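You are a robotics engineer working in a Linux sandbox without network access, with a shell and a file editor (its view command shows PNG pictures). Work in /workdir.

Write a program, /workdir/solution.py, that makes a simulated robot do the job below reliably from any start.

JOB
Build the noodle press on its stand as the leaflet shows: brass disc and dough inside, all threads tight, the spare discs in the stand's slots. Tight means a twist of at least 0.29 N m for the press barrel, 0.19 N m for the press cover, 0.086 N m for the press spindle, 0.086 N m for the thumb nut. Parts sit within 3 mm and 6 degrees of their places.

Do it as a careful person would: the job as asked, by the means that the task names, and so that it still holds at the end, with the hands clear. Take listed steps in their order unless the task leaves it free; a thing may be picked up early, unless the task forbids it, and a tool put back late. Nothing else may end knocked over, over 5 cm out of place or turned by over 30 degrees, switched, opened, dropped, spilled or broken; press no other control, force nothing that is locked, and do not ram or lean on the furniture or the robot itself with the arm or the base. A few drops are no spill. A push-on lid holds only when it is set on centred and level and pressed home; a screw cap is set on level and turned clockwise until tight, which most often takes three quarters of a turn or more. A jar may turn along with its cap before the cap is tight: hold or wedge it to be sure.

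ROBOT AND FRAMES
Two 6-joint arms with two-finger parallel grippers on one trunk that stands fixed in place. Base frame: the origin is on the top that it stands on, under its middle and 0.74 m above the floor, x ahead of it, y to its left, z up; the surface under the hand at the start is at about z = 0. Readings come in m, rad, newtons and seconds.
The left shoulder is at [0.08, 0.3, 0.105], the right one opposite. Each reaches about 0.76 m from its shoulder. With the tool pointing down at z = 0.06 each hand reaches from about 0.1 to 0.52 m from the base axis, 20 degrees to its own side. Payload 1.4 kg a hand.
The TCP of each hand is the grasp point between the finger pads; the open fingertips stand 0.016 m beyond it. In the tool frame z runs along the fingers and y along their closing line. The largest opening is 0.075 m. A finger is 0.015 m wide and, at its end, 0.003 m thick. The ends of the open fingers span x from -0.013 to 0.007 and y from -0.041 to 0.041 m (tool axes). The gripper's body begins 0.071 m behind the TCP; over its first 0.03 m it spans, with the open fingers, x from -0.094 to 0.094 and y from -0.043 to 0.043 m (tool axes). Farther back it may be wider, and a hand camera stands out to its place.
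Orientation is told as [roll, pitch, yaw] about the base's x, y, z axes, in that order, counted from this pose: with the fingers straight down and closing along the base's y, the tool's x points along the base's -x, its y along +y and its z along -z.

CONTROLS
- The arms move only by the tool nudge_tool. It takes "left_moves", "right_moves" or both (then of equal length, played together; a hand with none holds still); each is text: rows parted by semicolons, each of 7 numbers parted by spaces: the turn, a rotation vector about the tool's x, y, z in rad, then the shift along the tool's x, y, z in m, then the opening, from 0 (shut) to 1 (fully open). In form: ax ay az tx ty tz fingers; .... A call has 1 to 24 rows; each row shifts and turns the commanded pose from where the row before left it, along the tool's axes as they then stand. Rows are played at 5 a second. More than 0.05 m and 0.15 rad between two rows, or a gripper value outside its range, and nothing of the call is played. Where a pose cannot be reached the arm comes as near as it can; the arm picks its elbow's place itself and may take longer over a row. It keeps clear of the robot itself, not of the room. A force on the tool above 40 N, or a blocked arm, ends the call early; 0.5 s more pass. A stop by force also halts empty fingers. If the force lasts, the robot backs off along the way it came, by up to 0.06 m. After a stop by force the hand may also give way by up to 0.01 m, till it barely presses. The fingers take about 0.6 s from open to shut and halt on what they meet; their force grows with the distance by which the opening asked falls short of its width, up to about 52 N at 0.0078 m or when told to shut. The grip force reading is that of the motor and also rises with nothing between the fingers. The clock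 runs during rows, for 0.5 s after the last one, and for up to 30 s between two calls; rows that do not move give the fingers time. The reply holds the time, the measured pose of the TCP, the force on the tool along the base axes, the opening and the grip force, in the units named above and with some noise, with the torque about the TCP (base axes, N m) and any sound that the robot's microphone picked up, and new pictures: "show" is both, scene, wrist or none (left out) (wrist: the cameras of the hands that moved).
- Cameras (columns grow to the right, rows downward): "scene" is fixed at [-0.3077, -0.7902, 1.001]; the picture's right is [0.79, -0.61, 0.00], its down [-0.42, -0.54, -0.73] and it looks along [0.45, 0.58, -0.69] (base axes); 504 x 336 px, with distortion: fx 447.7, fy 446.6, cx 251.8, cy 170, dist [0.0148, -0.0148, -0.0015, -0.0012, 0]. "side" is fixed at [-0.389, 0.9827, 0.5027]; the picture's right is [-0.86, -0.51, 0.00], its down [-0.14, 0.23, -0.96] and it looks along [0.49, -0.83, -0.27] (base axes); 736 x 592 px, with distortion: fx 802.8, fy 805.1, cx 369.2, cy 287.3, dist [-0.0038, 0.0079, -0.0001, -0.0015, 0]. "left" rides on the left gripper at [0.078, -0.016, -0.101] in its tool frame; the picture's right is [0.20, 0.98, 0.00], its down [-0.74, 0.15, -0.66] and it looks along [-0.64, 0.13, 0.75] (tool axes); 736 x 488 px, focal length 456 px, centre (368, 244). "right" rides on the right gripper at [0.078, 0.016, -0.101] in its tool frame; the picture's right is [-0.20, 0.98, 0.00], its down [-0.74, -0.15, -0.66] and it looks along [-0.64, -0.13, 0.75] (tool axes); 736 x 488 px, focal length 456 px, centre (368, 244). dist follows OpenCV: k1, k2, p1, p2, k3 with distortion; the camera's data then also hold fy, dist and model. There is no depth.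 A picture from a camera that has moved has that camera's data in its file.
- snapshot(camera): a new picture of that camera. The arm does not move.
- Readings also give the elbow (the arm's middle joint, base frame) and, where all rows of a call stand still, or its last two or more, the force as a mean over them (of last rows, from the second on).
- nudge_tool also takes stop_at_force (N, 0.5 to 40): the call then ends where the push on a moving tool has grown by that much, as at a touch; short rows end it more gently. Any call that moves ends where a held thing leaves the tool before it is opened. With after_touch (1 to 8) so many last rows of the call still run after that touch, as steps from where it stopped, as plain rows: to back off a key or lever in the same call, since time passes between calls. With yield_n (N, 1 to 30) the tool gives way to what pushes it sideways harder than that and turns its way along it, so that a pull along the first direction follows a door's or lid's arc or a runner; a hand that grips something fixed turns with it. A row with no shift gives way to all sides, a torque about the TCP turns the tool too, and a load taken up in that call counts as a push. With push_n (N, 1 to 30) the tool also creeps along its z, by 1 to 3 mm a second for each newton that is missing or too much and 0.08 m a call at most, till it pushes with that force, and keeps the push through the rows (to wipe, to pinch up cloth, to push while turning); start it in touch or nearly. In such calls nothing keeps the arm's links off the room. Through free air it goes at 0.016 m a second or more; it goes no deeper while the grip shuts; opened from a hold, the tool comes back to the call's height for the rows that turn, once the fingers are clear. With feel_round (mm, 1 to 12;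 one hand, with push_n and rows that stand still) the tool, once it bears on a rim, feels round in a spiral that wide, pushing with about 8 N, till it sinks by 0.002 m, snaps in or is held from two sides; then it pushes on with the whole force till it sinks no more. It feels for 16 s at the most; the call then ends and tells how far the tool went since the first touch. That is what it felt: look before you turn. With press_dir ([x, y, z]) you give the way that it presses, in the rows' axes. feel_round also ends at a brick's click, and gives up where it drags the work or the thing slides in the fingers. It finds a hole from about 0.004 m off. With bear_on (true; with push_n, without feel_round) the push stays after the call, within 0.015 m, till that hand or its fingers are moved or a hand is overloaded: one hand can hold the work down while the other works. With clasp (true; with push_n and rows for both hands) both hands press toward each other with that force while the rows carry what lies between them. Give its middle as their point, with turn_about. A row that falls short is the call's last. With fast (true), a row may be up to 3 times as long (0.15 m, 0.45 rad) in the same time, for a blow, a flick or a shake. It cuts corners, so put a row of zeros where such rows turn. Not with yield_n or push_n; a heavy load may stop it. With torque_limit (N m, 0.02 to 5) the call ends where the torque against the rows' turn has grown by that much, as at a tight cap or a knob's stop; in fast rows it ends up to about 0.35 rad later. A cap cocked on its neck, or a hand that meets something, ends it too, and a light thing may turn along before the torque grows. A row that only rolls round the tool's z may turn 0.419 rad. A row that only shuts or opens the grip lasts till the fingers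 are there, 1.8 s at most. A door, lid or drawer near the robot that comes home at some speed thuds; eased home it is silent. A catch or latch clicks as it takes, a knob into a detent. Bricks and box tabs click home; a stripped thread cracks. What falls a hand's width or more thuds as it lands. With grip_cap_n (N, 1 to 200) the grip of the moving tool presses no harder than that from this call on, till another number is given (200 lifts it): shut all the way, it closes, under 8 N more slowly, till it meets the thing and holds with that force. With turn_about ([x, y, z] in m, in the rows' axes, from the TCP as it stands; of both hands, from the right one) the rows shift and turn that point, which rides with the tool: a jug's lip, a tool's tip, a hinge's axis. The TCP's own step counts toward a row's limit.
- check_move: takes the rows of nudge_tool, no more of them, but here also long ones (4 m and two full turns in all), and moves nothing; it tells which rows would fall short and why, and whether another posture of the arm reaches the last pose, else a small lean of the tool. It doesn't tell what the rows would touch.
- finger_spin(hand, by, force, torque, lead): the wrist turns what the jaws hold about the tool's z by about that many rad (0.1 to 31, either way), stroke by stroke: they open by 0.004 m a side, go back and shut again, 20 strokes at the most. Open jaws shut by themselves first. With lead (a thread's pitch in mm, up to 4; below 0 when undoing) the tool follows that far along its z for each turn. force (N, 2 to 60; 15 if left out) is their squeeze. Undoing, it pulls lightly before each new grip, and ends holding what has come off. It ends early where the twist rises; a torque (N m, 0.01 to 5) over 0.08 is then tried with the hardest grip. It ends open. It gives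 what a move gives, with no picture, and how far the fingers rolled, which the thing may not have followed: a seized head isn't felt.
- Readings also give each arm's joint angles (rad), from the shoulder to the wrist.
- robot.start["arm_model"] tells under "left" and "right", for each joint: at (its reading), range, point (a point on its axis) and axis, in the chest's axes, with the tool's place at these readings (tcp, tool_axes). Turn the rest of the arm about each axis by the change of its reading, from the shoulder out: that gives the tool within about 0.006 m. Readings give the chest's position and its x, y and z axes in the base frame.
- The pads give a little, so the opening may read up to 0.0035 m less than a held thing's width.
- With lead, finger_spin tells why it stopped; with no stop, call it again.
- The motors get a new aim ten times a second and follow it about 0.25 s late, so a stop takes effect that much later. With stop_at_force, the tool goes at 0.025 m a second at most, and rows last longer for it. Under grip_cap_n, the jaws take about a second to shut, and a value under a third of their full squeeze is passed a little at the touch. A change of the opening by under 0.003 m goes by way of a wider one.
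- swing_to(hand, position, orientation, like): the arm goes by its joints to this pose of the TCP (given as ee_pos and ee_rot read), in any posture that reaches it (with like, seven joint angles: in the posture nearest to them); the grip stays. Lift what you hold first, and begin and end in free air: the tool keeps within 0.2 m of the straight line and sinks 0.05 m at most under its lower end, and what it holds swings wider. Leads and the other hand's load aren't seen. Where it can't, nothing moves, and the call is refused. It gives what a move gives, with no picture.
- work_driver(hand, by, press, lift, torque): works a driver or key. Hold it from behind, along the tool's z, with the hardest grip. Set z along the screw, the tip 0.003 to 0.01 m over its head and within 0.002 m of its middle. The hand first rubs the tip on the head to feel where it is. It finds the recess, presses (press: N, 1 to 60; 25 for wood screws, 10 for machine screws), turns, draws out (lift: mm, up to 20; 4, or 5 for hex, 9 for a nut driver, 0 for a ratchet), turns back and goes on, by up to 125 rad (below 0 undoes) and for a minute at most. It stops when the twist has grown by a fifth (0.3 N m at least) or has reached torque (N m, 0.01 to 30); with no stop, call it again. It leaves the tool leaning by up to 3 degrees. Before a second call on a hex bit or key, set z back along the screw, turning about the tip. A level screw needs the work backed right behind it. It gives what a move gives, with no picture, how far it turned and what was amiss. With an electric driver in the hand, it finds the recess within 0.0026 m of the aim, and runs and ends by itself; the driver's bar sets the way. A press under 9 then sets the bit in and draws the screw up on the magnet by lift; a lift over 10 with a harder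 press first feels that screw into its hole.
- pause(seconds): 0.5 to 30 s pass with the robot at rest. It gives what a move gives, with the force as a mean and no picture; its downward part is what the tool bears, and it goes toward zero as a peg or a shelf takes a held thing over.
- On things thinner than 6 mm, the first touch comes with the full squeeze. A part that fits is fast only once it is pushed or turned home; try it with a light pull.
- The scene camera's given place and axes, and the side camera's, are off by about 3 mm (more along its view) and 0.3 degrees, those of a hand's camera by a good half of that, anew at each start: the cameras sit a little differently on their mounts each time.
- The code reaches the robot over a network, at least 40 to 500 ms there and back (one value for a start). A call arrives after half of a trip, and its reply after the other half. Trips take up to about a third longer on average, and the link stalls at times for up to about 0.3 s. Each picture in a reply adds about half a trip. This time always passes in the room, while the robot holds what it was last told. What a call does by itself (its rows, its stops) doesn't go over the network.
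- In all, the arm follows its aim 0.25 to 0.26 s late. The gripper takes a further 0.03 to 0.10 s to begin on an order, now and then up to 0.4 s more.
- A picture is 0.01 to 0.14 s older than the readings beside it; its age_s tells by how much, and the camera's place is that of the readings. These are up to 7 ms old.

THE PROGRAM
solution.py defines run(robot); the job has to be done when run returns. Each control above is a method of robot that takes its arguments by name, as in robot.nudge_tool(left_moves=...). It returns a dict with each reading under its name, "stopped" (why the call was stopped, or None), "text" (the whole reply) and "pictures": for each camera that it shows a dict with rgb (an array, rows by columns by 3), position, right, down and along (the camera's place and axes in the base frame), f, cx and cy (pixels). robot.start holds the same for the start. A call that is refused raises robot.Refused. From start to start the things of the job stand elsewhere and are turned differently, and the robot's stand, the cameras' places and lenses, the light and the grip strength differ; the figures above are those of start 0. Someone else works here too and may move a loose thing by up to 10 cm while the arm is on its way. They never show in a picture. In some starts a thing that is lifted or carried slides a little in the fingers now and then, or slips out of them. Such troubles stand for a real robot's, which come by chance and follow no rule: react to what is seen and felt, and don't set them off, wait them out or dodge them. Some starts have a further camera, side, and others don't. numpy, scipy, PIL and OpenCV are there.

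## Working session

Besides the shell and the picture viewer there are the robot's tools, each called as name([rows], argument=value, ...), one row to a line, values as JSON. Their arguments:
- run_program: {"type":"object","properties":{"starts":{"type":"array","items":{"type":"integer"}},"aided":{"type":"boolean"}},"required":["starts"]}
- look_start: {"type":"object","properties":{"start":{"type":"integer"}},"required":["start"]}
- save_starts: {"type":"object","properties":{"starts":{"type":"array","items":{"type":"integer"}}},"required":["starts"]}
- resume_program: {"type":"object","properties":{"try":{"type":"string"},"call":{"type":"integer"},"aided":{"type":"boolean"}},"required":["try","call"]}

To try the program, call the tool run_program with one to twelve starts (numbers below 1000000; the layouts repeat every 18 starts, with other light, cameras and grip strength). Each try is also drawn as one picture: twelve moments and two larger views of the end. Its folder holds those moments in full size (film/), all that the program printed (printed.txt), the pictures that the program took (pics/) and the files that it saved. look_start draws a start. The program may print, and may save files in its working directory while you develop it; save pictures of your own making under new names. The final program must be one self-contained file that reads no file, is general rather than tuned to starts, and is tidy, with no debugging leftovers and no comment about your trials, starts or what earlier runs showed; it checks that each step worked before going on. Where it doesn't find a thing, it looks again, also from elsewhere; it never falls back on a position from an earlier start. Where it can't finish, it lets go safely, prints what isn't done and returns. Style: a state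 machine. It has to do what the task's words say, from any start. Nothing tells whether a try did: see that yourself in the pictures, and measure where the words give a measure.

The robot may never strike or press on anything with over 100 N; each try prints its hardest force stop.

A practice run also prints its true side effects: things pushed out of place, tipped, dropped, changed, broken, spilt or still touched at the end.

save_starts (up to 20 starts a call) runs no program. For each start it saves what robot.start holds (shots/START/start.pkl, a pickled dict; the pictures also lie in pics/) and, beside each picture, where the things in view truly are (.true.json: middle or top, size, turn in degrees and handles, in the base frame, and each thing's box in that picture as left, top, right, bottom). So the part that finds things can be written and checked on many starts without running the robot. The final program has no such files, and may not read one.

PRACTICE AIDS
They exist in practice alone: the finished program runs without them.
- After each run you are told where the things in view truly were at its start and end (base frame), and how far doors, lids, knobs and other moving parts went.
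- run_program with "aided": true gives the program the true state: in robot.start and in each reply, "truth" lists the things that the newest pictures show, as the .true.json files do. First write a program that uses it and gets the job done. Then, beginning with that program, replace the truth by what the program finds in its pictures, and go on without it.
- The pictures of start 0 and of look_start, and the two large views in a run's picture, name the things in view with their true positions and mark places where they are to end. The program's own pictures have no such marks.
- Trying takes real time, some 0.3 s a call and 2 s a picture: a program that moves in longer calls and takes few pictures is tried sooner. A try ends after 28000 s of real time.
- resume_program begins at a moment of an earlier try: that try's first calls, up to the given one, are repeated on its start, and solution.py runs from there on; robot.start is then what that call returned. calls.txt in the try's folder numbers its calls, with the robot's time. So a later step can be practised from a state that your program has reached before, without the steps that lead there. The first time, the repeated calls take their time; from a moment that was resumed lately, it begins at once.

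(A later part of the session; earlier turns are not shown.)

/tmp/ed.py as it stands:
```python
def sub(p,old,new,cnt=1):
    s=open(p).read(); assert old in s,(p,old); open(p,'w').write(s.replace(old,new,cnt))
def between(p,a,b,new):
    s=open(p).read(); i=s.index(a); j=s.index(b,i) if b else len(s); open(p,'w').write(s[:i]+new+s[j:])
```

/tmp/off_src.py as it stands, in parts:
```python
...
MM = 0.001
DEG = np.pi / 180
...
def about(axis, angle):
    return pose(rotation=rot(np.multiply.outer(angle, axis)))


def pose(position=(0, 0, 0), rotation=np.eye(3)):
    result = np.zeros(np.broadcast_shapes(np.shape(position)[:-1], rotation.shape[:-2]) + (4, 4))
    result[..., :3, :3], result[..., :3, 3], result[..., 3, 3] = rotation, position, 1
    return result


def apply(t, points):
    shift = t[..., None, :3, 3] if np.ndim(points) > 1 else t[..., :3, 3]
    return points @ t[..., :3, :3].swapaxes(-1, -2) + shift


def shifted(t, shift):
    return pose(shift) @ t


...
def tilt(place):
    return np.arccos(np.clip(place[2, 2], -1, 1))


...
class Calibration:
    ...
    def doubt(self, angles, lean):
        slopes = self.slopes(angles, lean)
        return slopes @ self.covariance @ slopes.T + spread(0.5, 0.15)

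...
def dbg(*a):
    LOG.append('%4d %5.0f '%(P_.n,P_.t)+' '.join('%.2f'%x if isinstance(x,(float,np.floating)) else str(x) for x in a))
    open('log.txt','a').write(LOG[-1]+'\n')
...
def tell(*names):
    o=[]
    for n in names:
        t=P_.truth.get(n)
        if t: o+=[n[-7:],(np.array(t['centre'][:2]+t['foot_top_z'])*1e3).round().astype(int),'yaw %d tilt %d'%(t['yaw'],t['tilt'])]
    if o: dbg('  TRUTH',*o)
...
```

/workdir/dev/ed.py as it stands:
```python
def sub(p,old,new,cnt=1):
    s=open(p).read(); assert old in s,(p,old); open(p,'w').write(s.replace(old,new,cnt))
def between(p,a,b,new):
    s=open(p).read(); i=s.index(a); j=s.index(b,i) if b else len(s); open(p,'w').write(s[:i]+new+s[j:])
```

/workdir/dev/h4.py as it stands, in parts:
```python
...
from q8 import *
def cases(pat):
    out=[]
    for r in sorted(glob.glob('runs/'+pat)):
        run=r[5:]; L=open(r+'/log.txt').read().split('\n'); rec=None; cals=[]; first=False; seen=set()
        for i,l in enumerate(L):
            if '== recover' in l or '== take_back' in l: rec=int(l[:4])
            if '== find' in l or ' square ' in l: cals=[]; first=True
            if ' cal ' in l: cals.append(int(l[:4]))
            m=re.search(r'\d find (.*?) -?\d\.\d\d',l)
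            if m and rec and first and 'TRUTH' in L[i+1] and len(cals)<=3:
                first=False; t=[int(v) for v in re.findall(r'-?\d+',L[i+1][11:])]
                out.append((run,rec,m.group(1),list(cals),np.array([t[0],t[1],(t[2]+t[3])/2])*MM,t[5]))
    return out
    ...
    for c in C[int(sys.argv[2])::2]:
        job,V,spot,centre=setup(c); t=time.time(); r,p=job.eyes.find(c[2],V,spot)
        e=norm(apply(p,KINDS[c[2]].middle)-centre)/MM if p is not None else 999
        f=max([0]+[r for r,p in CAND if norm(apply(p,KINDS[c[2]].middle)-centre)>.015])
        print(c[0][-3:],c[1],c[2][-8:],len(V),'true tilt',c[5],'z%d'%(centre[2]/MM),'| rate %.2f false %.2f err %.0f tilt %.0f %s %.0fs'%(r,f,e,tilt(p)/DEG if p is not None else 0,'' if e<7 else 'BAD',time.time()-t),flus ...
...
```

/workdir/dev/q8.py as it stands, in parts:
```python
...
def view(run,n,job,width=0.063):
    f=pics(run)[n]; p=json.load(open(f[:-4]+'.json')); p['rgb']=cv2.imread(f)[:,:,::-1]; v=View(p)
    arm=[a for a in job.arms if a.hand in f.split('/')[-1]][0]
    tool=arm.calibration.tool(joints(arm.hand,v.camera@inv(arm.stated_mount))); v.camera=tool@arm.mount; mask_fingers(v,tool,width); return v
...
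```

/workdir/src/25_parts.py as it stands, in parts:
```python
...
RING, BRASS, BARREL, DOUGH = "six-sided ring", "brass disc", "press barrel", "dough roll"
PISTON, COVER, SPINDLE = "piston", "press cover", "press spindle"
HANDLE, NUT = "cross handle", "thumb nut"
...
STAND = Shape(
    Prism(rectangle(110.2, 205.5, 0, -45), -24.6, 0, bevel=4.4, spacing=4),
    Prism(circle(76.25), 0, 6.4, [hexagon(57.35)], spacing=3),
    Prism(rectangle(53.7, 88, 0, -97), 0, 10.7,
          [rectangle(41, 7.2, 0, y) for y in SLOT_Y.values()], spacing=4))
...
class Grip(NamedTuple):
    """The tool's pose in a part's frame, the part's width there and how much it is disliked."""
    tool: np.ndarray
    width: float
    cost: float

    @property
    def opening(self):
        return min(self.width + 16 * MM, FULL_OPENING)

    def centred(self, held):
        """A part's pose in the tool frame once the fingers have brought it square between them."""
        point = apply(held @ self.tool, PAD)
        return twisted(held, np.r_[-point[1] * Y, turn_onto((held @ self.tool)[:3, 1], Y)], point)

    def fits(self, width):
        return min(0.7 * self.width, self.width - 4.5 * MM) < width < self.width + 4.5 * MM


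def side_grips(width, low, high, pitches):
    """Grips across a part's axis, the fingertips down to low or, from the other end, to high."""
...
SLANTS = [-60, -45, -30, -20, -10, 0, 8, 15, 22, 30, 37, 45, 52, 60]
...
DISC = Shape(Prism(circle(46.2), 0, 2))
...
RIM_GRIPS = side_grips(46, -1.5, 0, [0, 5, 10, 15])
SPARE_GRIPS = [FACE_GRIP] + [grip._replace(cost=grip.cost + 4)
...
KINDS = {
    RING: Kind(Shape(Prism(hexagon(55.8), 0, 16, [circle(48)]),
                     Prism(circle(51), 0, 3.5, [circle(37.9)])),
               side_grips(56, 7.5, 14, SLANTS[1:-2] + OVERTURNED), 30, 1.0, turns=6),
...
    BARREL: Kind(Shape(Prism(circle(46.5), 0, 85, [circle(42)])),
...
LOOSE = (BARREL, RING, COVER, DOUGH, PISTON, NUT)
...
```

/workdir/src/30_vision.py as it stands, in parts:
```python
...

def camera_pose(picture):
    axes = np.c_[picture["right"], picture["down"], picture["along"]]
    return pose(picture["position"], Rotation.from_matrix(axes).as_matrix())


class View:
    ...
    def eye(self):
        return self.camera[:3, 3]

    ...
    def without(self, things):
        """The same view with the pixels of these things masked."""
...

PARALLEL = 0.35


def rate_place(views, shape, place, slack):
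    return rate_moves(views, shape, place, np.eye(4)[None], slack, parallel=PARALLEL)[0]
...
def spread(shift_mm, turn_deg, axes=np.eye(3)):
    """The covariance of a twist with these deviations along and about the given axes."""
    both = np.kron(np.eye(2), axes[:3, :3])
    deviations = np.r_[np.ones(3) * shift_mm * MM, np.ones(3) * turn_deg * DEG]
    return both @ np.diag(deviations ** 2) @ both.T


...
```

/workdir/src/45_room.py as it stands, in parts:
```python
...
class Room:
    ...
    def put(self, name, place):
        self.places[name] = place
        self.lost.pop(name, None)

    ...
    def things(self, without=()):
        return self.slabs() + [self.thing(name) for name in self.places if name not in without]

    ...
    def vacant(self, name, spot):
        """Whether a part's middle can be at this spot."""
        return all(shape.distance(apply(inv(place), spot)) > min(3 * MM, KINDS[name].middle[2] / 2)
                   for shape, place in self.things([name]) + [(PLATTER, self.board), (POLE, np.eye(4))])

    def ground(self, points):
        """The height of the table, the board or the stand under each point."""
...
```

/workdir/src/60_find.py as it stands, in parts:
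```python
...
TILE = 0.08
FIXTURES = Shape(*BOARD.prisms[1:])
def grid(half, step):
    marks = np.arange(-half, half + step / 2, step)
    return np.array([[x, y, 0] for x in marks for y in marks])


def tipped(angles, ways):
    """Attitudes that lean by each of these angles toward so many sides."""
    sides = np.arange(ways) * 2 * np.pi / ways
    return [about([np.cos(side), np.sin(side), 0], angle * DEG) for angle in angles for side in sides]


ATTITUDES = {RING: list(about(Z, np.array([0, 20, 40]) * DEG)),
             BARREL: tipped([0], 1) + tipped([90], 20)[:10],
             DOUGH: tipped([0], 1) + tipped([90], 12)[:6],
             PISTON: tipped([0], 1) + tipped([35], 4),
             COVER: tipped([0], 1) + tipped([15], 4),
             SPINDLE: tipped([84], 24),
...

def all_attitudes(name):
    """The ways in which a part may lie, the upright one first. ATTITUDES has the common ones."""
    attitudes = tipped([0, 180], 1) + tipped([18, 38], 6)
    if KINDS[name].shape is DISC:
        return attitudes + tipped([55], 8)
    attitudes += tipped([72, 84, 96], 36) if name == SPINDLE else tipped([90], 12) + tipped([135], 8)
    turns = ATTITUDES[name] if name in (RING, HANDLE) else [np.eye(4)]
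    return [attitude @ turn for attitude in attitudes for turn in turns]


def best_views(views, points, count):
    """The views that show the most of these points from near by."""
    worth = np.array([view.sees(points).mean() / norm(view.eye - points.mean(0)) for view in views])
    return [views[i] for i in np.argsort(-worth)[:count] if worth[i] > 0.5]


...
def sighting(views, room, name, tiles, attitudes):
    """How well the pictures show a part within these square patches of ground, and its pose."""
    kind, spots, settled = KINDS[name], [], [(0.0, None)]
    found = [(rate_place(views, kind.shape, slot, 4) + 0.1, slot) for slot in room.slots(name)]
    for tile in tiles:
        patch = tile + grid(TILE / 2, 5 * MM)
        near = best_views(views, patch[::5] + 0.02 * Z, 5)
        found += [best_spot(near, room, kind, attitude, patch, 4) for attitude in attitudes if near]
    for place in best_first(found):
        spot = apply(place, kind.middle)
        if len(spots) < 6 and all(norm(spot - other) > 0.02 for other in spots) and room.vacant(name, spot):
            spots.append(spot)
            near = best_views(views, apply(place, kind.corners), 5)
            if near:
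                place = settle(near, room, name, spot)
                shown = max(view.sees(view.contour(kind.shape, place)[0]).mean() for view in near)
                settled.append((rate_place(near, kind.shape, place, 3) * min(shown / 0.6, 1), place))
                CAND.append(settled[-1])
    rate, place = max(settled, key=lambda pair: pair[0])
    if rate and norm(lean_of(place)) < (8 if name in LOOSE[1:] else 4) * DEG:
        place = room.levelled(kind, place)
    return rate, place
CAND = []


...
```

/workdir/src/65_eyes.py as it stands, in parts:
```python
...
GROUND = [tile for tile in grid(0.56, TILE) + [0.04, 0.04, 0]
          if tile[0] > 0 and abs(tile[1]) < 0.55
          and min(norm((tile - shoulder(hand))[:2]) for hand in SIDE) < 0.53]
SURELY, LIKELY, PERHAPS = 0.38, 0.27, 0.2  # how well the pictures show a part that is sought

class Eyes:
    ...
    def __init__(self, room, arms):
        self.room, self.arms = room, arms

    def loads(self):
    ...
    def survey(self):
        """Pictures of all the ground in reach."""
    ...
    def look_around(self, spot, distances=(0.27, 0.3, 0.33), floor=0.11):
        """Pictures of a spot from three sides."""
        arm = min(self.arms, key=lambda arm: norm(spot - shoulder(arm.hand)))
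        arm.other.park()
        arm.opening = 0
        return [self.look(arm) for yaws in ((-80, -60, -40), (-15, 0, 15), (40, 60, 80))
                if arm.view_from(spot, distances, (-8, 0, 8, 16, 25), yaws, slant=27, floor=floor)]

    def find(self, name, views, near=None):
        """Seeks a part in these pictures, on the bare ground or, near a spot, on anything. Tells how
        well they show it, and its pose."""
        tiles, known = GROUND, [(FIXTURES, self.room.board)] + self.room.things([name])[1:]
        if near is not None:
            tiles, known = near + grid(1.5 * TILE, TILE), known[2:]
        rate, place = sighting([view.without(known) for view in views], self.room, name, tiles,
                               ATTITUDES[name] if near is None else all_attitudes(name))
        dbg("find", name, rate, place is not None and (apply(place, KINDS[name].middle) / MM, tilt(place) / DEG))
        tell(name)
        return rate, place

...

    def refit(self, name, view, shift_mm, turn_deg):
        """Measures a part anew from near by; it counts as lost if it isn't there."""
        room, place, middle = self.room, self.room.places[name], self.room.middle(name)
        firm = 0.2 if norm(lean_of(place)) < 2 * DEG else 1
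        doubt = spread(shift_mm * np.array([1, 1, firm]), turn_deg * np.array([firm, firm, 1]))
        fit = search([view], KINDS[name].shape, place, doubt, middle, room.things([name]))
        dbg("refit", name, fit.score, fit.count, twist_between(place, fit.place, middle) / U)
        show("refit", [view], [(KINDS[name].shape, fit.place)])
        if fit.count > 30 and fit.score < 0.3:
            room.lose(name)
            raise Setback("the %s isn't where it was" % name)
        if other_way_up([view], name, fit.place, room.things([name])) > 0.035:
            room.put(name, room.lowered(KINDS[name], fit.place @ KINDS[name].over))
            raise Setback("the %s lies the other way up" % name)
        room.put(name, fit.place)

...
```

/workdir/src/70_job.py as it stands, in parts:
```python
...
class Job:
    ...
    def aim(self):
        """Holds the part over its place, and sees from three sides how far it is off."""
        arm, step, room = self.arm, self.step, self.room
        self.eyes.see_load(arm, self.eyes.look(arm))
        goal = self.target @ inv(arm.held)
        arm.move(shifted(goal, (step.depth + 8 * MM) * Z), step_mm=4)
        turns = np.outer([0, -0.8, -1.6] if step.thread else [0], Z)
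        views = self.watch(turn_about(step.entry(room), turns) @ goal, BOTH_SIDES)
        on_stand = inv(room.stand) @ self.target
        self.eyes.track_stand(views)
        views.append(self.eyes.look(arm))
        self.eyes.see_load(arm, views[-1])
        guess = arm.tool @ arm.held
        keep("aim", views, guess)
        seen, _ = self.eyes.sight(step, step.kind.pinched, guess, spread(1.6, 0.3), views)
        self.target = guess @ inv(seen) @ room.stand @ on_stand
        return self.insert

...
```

```bash
cd /workdir/dev; export OMP_NUM_THREADS=1 OPENBLAS_NUM_THREADS=1; python3 - <<'E'
from ed import *
P='../src/60_find.py'
between(P,'def all_attitudes','def best_views','''def all_attitudes(name):
    """The ways in which a part may lie, the upright one first. ATTITUDES has the common ones."""
    low = tipped([0, 180], 1) + tipped([18, 38], 6)
    if KINDS[name].shape is DISC:
        return low + tipped([55], 8)
    if name == SPINDLE:
        return low + tipped([72, 84, 96], 36)
    if name == HANDLE:
        leans = [*about(Y, np.array([0, 12, -12, 25, -25, 42, -42]) * DEG), about(X, np.pi / 2)]
        return [turn @ lean for lean in leans for turn in ATTITUDES[HANDLE]]
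    turns = ATTITUDES[RING] if name == RING else [np.eye(4)]
    return [lean @ turn for lean in low + tipped([90], 12) + tipped([135], 8) for turn in turns]


''')
sub(P,"                CAND.append(settled[-1])\n","                dbg(\"   candidate\", settled[-1][0], apply(place, kind.middle) / MM, tilt(place) / DEG)\n")
sub(P,"CAND = []\n","")
sub(P,"        if len(spots) < 6 and all(norm(spot - other) > 0.02 for other in spots) and room.vacant(name, spot):","        if (len(spots) < 6 and all(norm(spot - other) > 0.02 for other in spots)\n                and room.vacant(name, spot)):")
sub(P,"(8 if name in LOOSE[1:] else 4) * DEG","(8 if name in (RING, COVER, DOUGH, PISTON, NUT) else 4) * DEG")
P='../src/30_vision.py'
sub(P,"PARALLEL = 0.35\n\n\n","")
sub(P,"def camera_pose(","PARALLEL = 0.35  # the share of a sought part's edges that any straight line may stand in for\n\n\ndef camera_pose(")
P='../src/65_eyes.py'
sub(P,"= 0.38, 0.27, 0.2 ","= 0.36, 0.25, 0.2 ")
sub(P,"        self.room, self.arms = room, arms\n","        self.room, self.arms, self.thorough = room, arms, False\n")
between(P,'    def find(self','    def refit(','''    def find(self, name, views, tiles):
        """Seeks a part in these pictures: at first only on bare ground and in its common attitudes.
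        Tells how well they show it, and its pose."""
        known, attitudes = self.room.things([name])[2:], all_attitudes(name)
        if not self.thorough:
            known += [(FIXTURES, self.room.board), (STAND, self.room.stand)]
            attitudes = ATTITUDES[name]
        found = sighting([view.without(known) for view in views], self.room, name, tiles, attitudes)
        dbg("find", name, found[0], found[1] is not None and (apply(found[1], KINDS[name].middle) / MM, tilt(found[1]) / DEG))
        tell(name)
        return found

    def seek(self, name, views, tiles, least=0.0):
        """The same, with a closer look if the pictures leave a doubt."""
        rate, place = self.find(name, views, tiles)
        if least < rate < SURELY:
            spot = apply(place, KINDS[name].middle)
            return self.find(name, self.look_around(spot) + views, tiles)
        return rate, place

    def seek_lost(self):
        """Looks for each lost part where it last was, and then everywhere."""
        room, found = self.room, dict.fromkeys(self.room.lost, (0, None))
        for name, last in list(room.lost.items()):
            if last is not None:
                spot = apply(last, KINDS[name].middle) * [1, 1, 0]
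                views = self.look_around(spot + room.ground(spot[None]) * Z)
                found[name] = self.seek(name, views, spot + grid(1.5 * TILE, TILE), PERHAPS)
                if found[name][0] > SURELY:
                    room.put(name, found[name][1])
        views = self.survey() if room.lost else []
        for name in list(room.lost):
            rate, place = max(found[name], self.seek(name, views, GROUND), key=lambda pair: pair[0])
            if rate > LIKELY:
                room.put(name, place)
        self.thorough = True

''')
P='../src/25_parts.py'
sub(P,'''    """The tool's pose in a part's frame, the part's width there and how much it is disliked."""''','''    """The tool's pose in a part's frame, the part's width there, how much the grip is disliked, and
    by how many degrees the part may hang askew in it."""''')
sub(P,"    cost: float\n","    cost: float\n    play: float = 0.3\n")
sub(P,"cost=grip.cost + 4)","cost=grip.cost + 4, play=4)")
sub('../src/70_job.py',"guess, spread(1.6, 0.3), views)","guess, spread(1.6, self.grip.play), views)")
sub('h4.py',"r,p=job.eyes.find(c[2],V,spot)","job.eyes.thorough=True; r,p=job.eyes.find(c[2],V,spot+grid(1.5*TILE,TILE))")
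sub('h4.py',"def cases","CAND=[]\ndef _d(*a):\n    if 'candidate' in a[0]: CAND.append((a[1],pose(a[2]*MM)))\noff.dbg=_d\ndef cases")
sub('h4.py',"norm(apply(p,KINDS[c[2]].middle)-centre)>.015","norm(p[:3,3]-centre)>.015")
E
timeout 100 python3 h4.py '036_start16*' 0; python3 mock.py "[3]" 4 2>&1 | cut -c1-500; cd ..; ./mk.sh "y8b y8"
```

```text
Traceback (most recent call last):
  File "/workdir/dev/mock.py", line 2, in <module>
    import off,sys
  File "/workdir/dev/off.py", line 5, in <module>
    open("/tmp/off_src.py","w").write(_src); exec(compile(_src,"/tmp/off_src.py",'exec'),globals())
                                             ~~~~^^^^^^^^^^^^^^^^^^^^^^^^^^^^^^^^^^^^^^^^^^^^^^^^^^
  File "/tmp/off_src.py", line 412, in <module>
    for tool, width, cost in side_grips(20, 2, 0, SLANTS)],
        ^^^^^^^^^^^^^^^^^
ValueError: too many values to unpack (expected 3)
Traceback (most recent call last):
  File "/workdir/dev/h4.py", line 2, in <module>
    from q8 import *
  File "/workdir/dev/q8.py", line 1, in <module>
    from k1 import *
  File "/workdir/dev/k1.py", line 1, in <module>
    from off import *
  File "/workdir/dev/off.py", line 5, in <module>
    open("/tmp/off_src.py","w").write(_src); exec(compile(_src,"/tmp/off_src.py",'exec'),globals())
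                                             ~~~~^^^^^^^^^^^^^^^^^^^^^^^^^^^^^^^^^^^^^^^^^^^^^^^^^^
  File "/tmp/off_src.py", line 412, in <module>
    for tool, width, cost in side_grips(20, 2, 0, SLANTS)],
        ^^^^^^^^^^^^^^^^^
ValueError: too many values to unpack (expected 3)
```

```bash
cd /workdir && wc -l src/*.py && cat mk.sh && cat src/25_parts.py
```

```text
    92 src/10_geom.py
   192 src/20_shapes.py
   137 src/25_parts.py
   235 src/30_vision.py
    36 src/35_fingers.py
   122 src/40_kin.py
   102 src/45_room.py
   238 src/50_arm.py
   163 src/55_hand.py
   169 src/60_find.py
   239 src/65_eyes.py
   211 src/68_plan.py
   375 src/70_job.py
     3 src/90_run.py
  2314 total
#!/bin/bash
# mk.sh experiment.py [state.pkl]
cd /workdir
cat src/[1-8]*.py dev/harness.py > solution.py
if [ -n "$2" ]; then python3 -c "
import base64,zlib,sys
print('STATE=%r'%base64.b64encode(open('$2','rb').read()).decode())" >> solution.py; fi
for f in $1; do cat dev/$f.py >> solution.py; done
python3 -m py_compile solution.py
# ---------------------------------------------------------------------------------------------
# The things of the job
# ---------------------------------------------------------------------------------------------

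RING, BRASS, BARREL, DOUGH = "six-sided ring", "brass disc", "press barrel", "dough roll"
PISTON, COVER, SPINDLE = "piston", "press cover", "press spindle"
HANDLE, NUT = "cross handle", "thumb nut"
STEEL, COPPER, BLACK = SPARES = "steel disc", "copper disc", "black disc"

# The board with its rack and its rests for parts. Its frame lies on the table under its middle.
# The stand is loose on it; its frame lies on the floor of its socket.
BOARD = Shape(
    Prism(rectangle(259.6, 599.4), 1.5, 11.7, bevel=2, spacing=6),
    Prism(rectangle(53.7, 88.6, -89.8, 0), 12, 23.1,
          [rectangle(41, 7.2, -89.8, y) for y in (-30, 0, 30)], spacing=4),
    Prism(circle(27.6, 85, -255), 12, 40, [circle(12.9, 85, -255, 20)], spacing=4),
    Prism(circle(24, 10, 165, 20), 12, 20, spacing=4),
    *(Prism(rectangle(8, 36, x, -255), 12, 20, spacing=6) for x in (-70, -20)))
SLOT_Y = {STEEL: -67, COPPER: -97, BLACK: -127}
STAND = Shape(
    Prism(rectangle(110.2, 205.5, 0, -45), -24.6, 0, bevel=4.4, spacing=4),
    Prism(circle(76.25), 0, 6.4, [hexagon(57.35)], spacing=3),
    Prism(rectangle(53.7, 88, 0, -97), 0, 10.7,
          [rectangle(41, 7.2, 0, y) for y in SLOT_Y.values()], spacing=4))
STAND_ON_BOARD = pose([0.04, 0.025, 0.038])
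ON_EDGE = about(X, np.pi / 2) @ pose(-MM * Z)
SLOTS = {name: pose([0, y * MM, 0.023]) @ ON_EDGE for name, y in SLOT_Y.items()}
LAID_OUT = {BRASS: pose([0.01, 0.165, 0.02]), SPINDLE: pose([0.085, -0.255, 0.012]),
            HANDLE: pose([-0.045, -0.255, 0.02]),
            **{name: pose([-0.089, y, 0.035]) @ ON_EDGE
               for name, y in ((STEEL, -0.03), (BLACK, 0), (COPPER, 0.03))}}
PEDESTALS = [LAID_OUT[BRASS], shifted(LAID_OUT[SPINDLE], 0.028 * Z)]  # a disc overhangs these

# What the hands keep away from: the table, the leaflet that leans behind the board, the room that
# the platter takes up beside the board, and the camera's pole between the arms.
TABLE = Shape(Prism(rectangle(3000, 3000), -100, 0, spacing=3000))
LEAFLET = Shape(Prism(rectangle(2, 420, 1), 0, 297, spacing=8))
LEAFLET_ROOM = Shape(Prism(rectangle(100, 430, 46), -20, 300, spacing=600))
LEAFLET_LEAN = pose(5 * MM * Z) @ about(Y, 30 * DEG)
PLATTER = Shape(Prism(rectangle(254, 170, 110, 510), 0, 13, spacing=300),
                Prism(rectangle(215, 130, 110, 510), 13, 42, spacing=300))
POLE = Shape(Prism(circle(110), 0, 45, spacing=500), Prism(circle(70), 45, 250, spacing=500))

PAD = np.array([0, 0, 10]) * MM  # the point between the finger pads that takes a part's axis
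FULL_OPENING = 0.075


class Grip(NamedTuple):
    """The tool's pose in a part's frame, the part's width there, how much the grip is disliked, and
    by how many degrees the part may hang askew in it."""
    tool: np.ndarray
    width: float
    cost: float
    play: float = 0.3

    @property
    def opening(self):
        return min(self.width + 16 * MM, FULL_OPENING)

    def centred(self, held):
        """A part's pose in the tool frame once the fingers have brought it square between them."""
        point = apply(held @ self.tool, PAD)
        return twisted(held, np.r_[-point[1] * Y, turn_onto((held @ self.tool)[:3, 1], Y)], point)

    def fits(self, width):
        return min(0.7 * self.width, self.width - 4.5 * MM) < width < self.width + 4.5 * MM


def side_grips(width, low, high, pitches):
    """Grips across a part's axis, the fingertips down to low or, from the other end, to high."""
    grips = []
    for pitch in np.array(pitches) * DEG:
        beyond = 6 * abs(np.cos(pitch)) + 7 * abs(np.sin(pitch))
        height = low + beyond if np.cos(pitch) >= 0 else high - beyond
        tool = pose(height * MM * Z) @ about(Y, np.pi - pitch) @ pose(-PAD)
        grips.append(Grip(tool, width * MM, 0.6 * abs(np.sin(pitch - 0.1))))
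    return grips


class Kind:
    """A part's shape, the grips on it, its squeeze and weight in N, and the turns that leave it the
    same. A soft part has another shape while it is pinched."""

    def __init__(self, shape, grips, squeeze, weight, turns=24, reversible=False, pinched=None):
        self.shape, self.grips, self.squeeze, self.weight = shape, grips, squeeze, weight
        self.pinched = pinched or shape
        self.middle = shape.rows[:, 2].max() / 2 * Z
        self.symmetries = about(Z, np.arange(turns) * 2 * np.pi / turns)
        self.over = turn_about(shape.prisms[0].corners.mean(0), np.pi * X)
        if reversible:
            self.symmetries = np.concatenate([self.symmetries, self.symmetries @ self.over])
        self.tools = np.array([self.symmetries @ grip.tool for grip in grips])
        rows, chosen = shape.rows, [0]
        points = rows[:, :3] - rows[:, 12:13] * rows[:, 9:12] * np.abs(rows[:, 8:9])
        for _ in range(29):
            chosen.append(norm(points[:, None] - points[chosen], axis=2).min(1).argmax())
        self.corners = points[chosen]


SLANTS = [-60, -45, -30, -20, -10, 0, 8, 15, 22, 30, 37, 45, 52, 60]
OVERTURNED = [120, 135, 150, 165, 180, 195, 210, 225, 240]
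DISC = Shape(Prism(circle(46.2), 0, 2))
FACE_GRIP = Grip(pose([0, 0.011, 0.001]) @ about(X, np.pi / 2) @ pose(-PAD), 2 * MM, 0.0)
RIM_GRIPS = side_grips(46, -1.5, 0, [0, 5, 10, 15])
SPARE_GRIPS = [FACE_GRIP] + [grip._replace(cost=grip.cost + 4, play=4)
                             for grip in RIM_GRIPS + side_grips(46, -6, 0, [-45, -37, 45, 52])]
SQUARE = Prism(rectangle(8.4, 8.4), 83, 93, spacing=1)
KINDS = {
    RING: Kind(Shape(Prism(hexagon(55.8), 0, 16, [circle(48)]),
                     Prism(circle(51), 0, 3.5, [circle(37.9)])),
               side_grips(56, 7.5, 14, SLANTS[1:-2] + OVERTURNED), 30, 1.0, turns=6),
    BRASS: Kind(DISC, RIM_GRIPS, 15, 0.3, reversible=True),
    BARREL: Kind(Shape(Prism(circle(46.5), 0, 85, [circle(42)])),
                 side_grips(47, 58, 27, SLANTS + [68, -68, 112, 248] + OVERTURNED), 45, 2.2),
    DOUGH: Kind(Shape(Prism(circle(38), 0, 56, bevel=6)),
                side_grips(38, 38, 0, SLANTS + [68]), 3.5, 0.8, reversible=True,
                pinched=Shape(Prism(circle(1) * [39.5, 33], 0, 56, bevel=6))),
    PISTON: Kind(Shape(Prism(circle(39.1), 1.5, 11.5), Prism(circle(12.4), 11.5, 24)),
                 side_grips(12, 13.5, 0, SLANTS) + side_grips(39, 2, 11, OVERTURNED), 20, 0.3),
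    COVER: Kind(Shape(Prism(circle(56), 0, 16, bevel=0.6),
                      Prism(circle(21.1), 16, 25.7, [circle(12)], bevel=0.5, spacing=1)),
                side_grips(56, 3, 14, SLANTS + OVERTURNED), 40, 1.7),
    SPINDLE: Kind(Shape(Prism(circle(9.7), 1, 71), Prism(circle(24.3), 71, 83, spacing=1), SQUARE,
                        Prism(circle(6.1, corners=16), 93, 103, bevel=1, spacing=1)),
                  side_grips(24, 68, 0, SLANTS + [68, -68, 84, -84]), 40, 0.9),
    HANDLE: Kind(Shape(Prism(rectangle(109.8, 20.1), 0, 10.1, [rectangle(10.2, 10.2)], bevel=3.8)),
                 [Grip(shifted(tool, x * X), width, cost + 15 * abs(x)) for x in (0, -0.033)
                  for tool, width, cost in side_grips(20, 2, 0, SLANTS)],
                 30, 0.3, turns=2, reversible=True),
    NUT: Kind(Shape(Prism(circle(26), 0, 12.4, [circle(7.5, corners=24)], bevel=0.5, spacing=1),
                    Dome((24.9, 12.4), (21.3, 16.2), (8.4, 18.6), (0.1, 18.9))),
              side_grips(26, 4, 14, SLANTS + OVERTURNED), 30, 0.5),
    **{name: Kind(DISC, SPARE_GRIPS, 15, 0.3, turns=72, reversible=True) for name in SPARES}}
LOOSE = (BARREL, RING, COVER, DOUGH, PISTON, NUT)
INNER = (BRASS, DOUGH, PISTON)
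```

```bash
cd /workdir/dev && export OMP_NUM_THREADS=1 OPENBLAS_NUM_THREADS=1 && python3 - <<'E'
from ed import *
sub('../src/25_parts.py','''                 [Grip(shifted(tool, x * X), width, cost + 15 * abs(x)) for x in (0, -0.033)
                  for tool, width, cost in side_grips(20, 2, 0, SLANTS)],''','''                 [grip._replace(tool=shifted(grip.tool, x * X), cost=grip.cost + 15 * abs(x))
                  for x in (0, -0.033) for grip in side_grips(20, 2, 0, SLANTS)],''')
E
nproc; free -g | head -2
(timeout 200 python3 h4.py '036_start16*' 0 2>&1 | tail -15 | cut -c1-200) & (timeout 200 python3 mock.py "[3]" 4 2>&1 | tail -5 | cut -c1-250); wait
```

```text
1
               total        used        free      shared  buff/cache   available
Mem:               3           0           3           0           0           3
160 169 ass disc 3 true tilt 0 z21 | rate 0.45 false 0.21 err 2 tilt 0  5s
160 391 ass disc 3 true tilt 0 z21 | rate 0.40 false 0.24 err 2 tilt 0  5s
3 12 |rin r7/1 |dis l4/2 |bar l15/0 Sl22,130/2 |rol r30/0 w21~ |pis l22/1 |cov r22/2 Sl30,130/2 |spi r37/0 Sr59,119/2 |han sq3 r8/6 l37/2 |nut l45/3 Sr59,119/3 |dis r9/2 w23~ |dis r19/1 w19~ w23~ |dis r14/1 w50~ w22~ 1163s cpu34
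```

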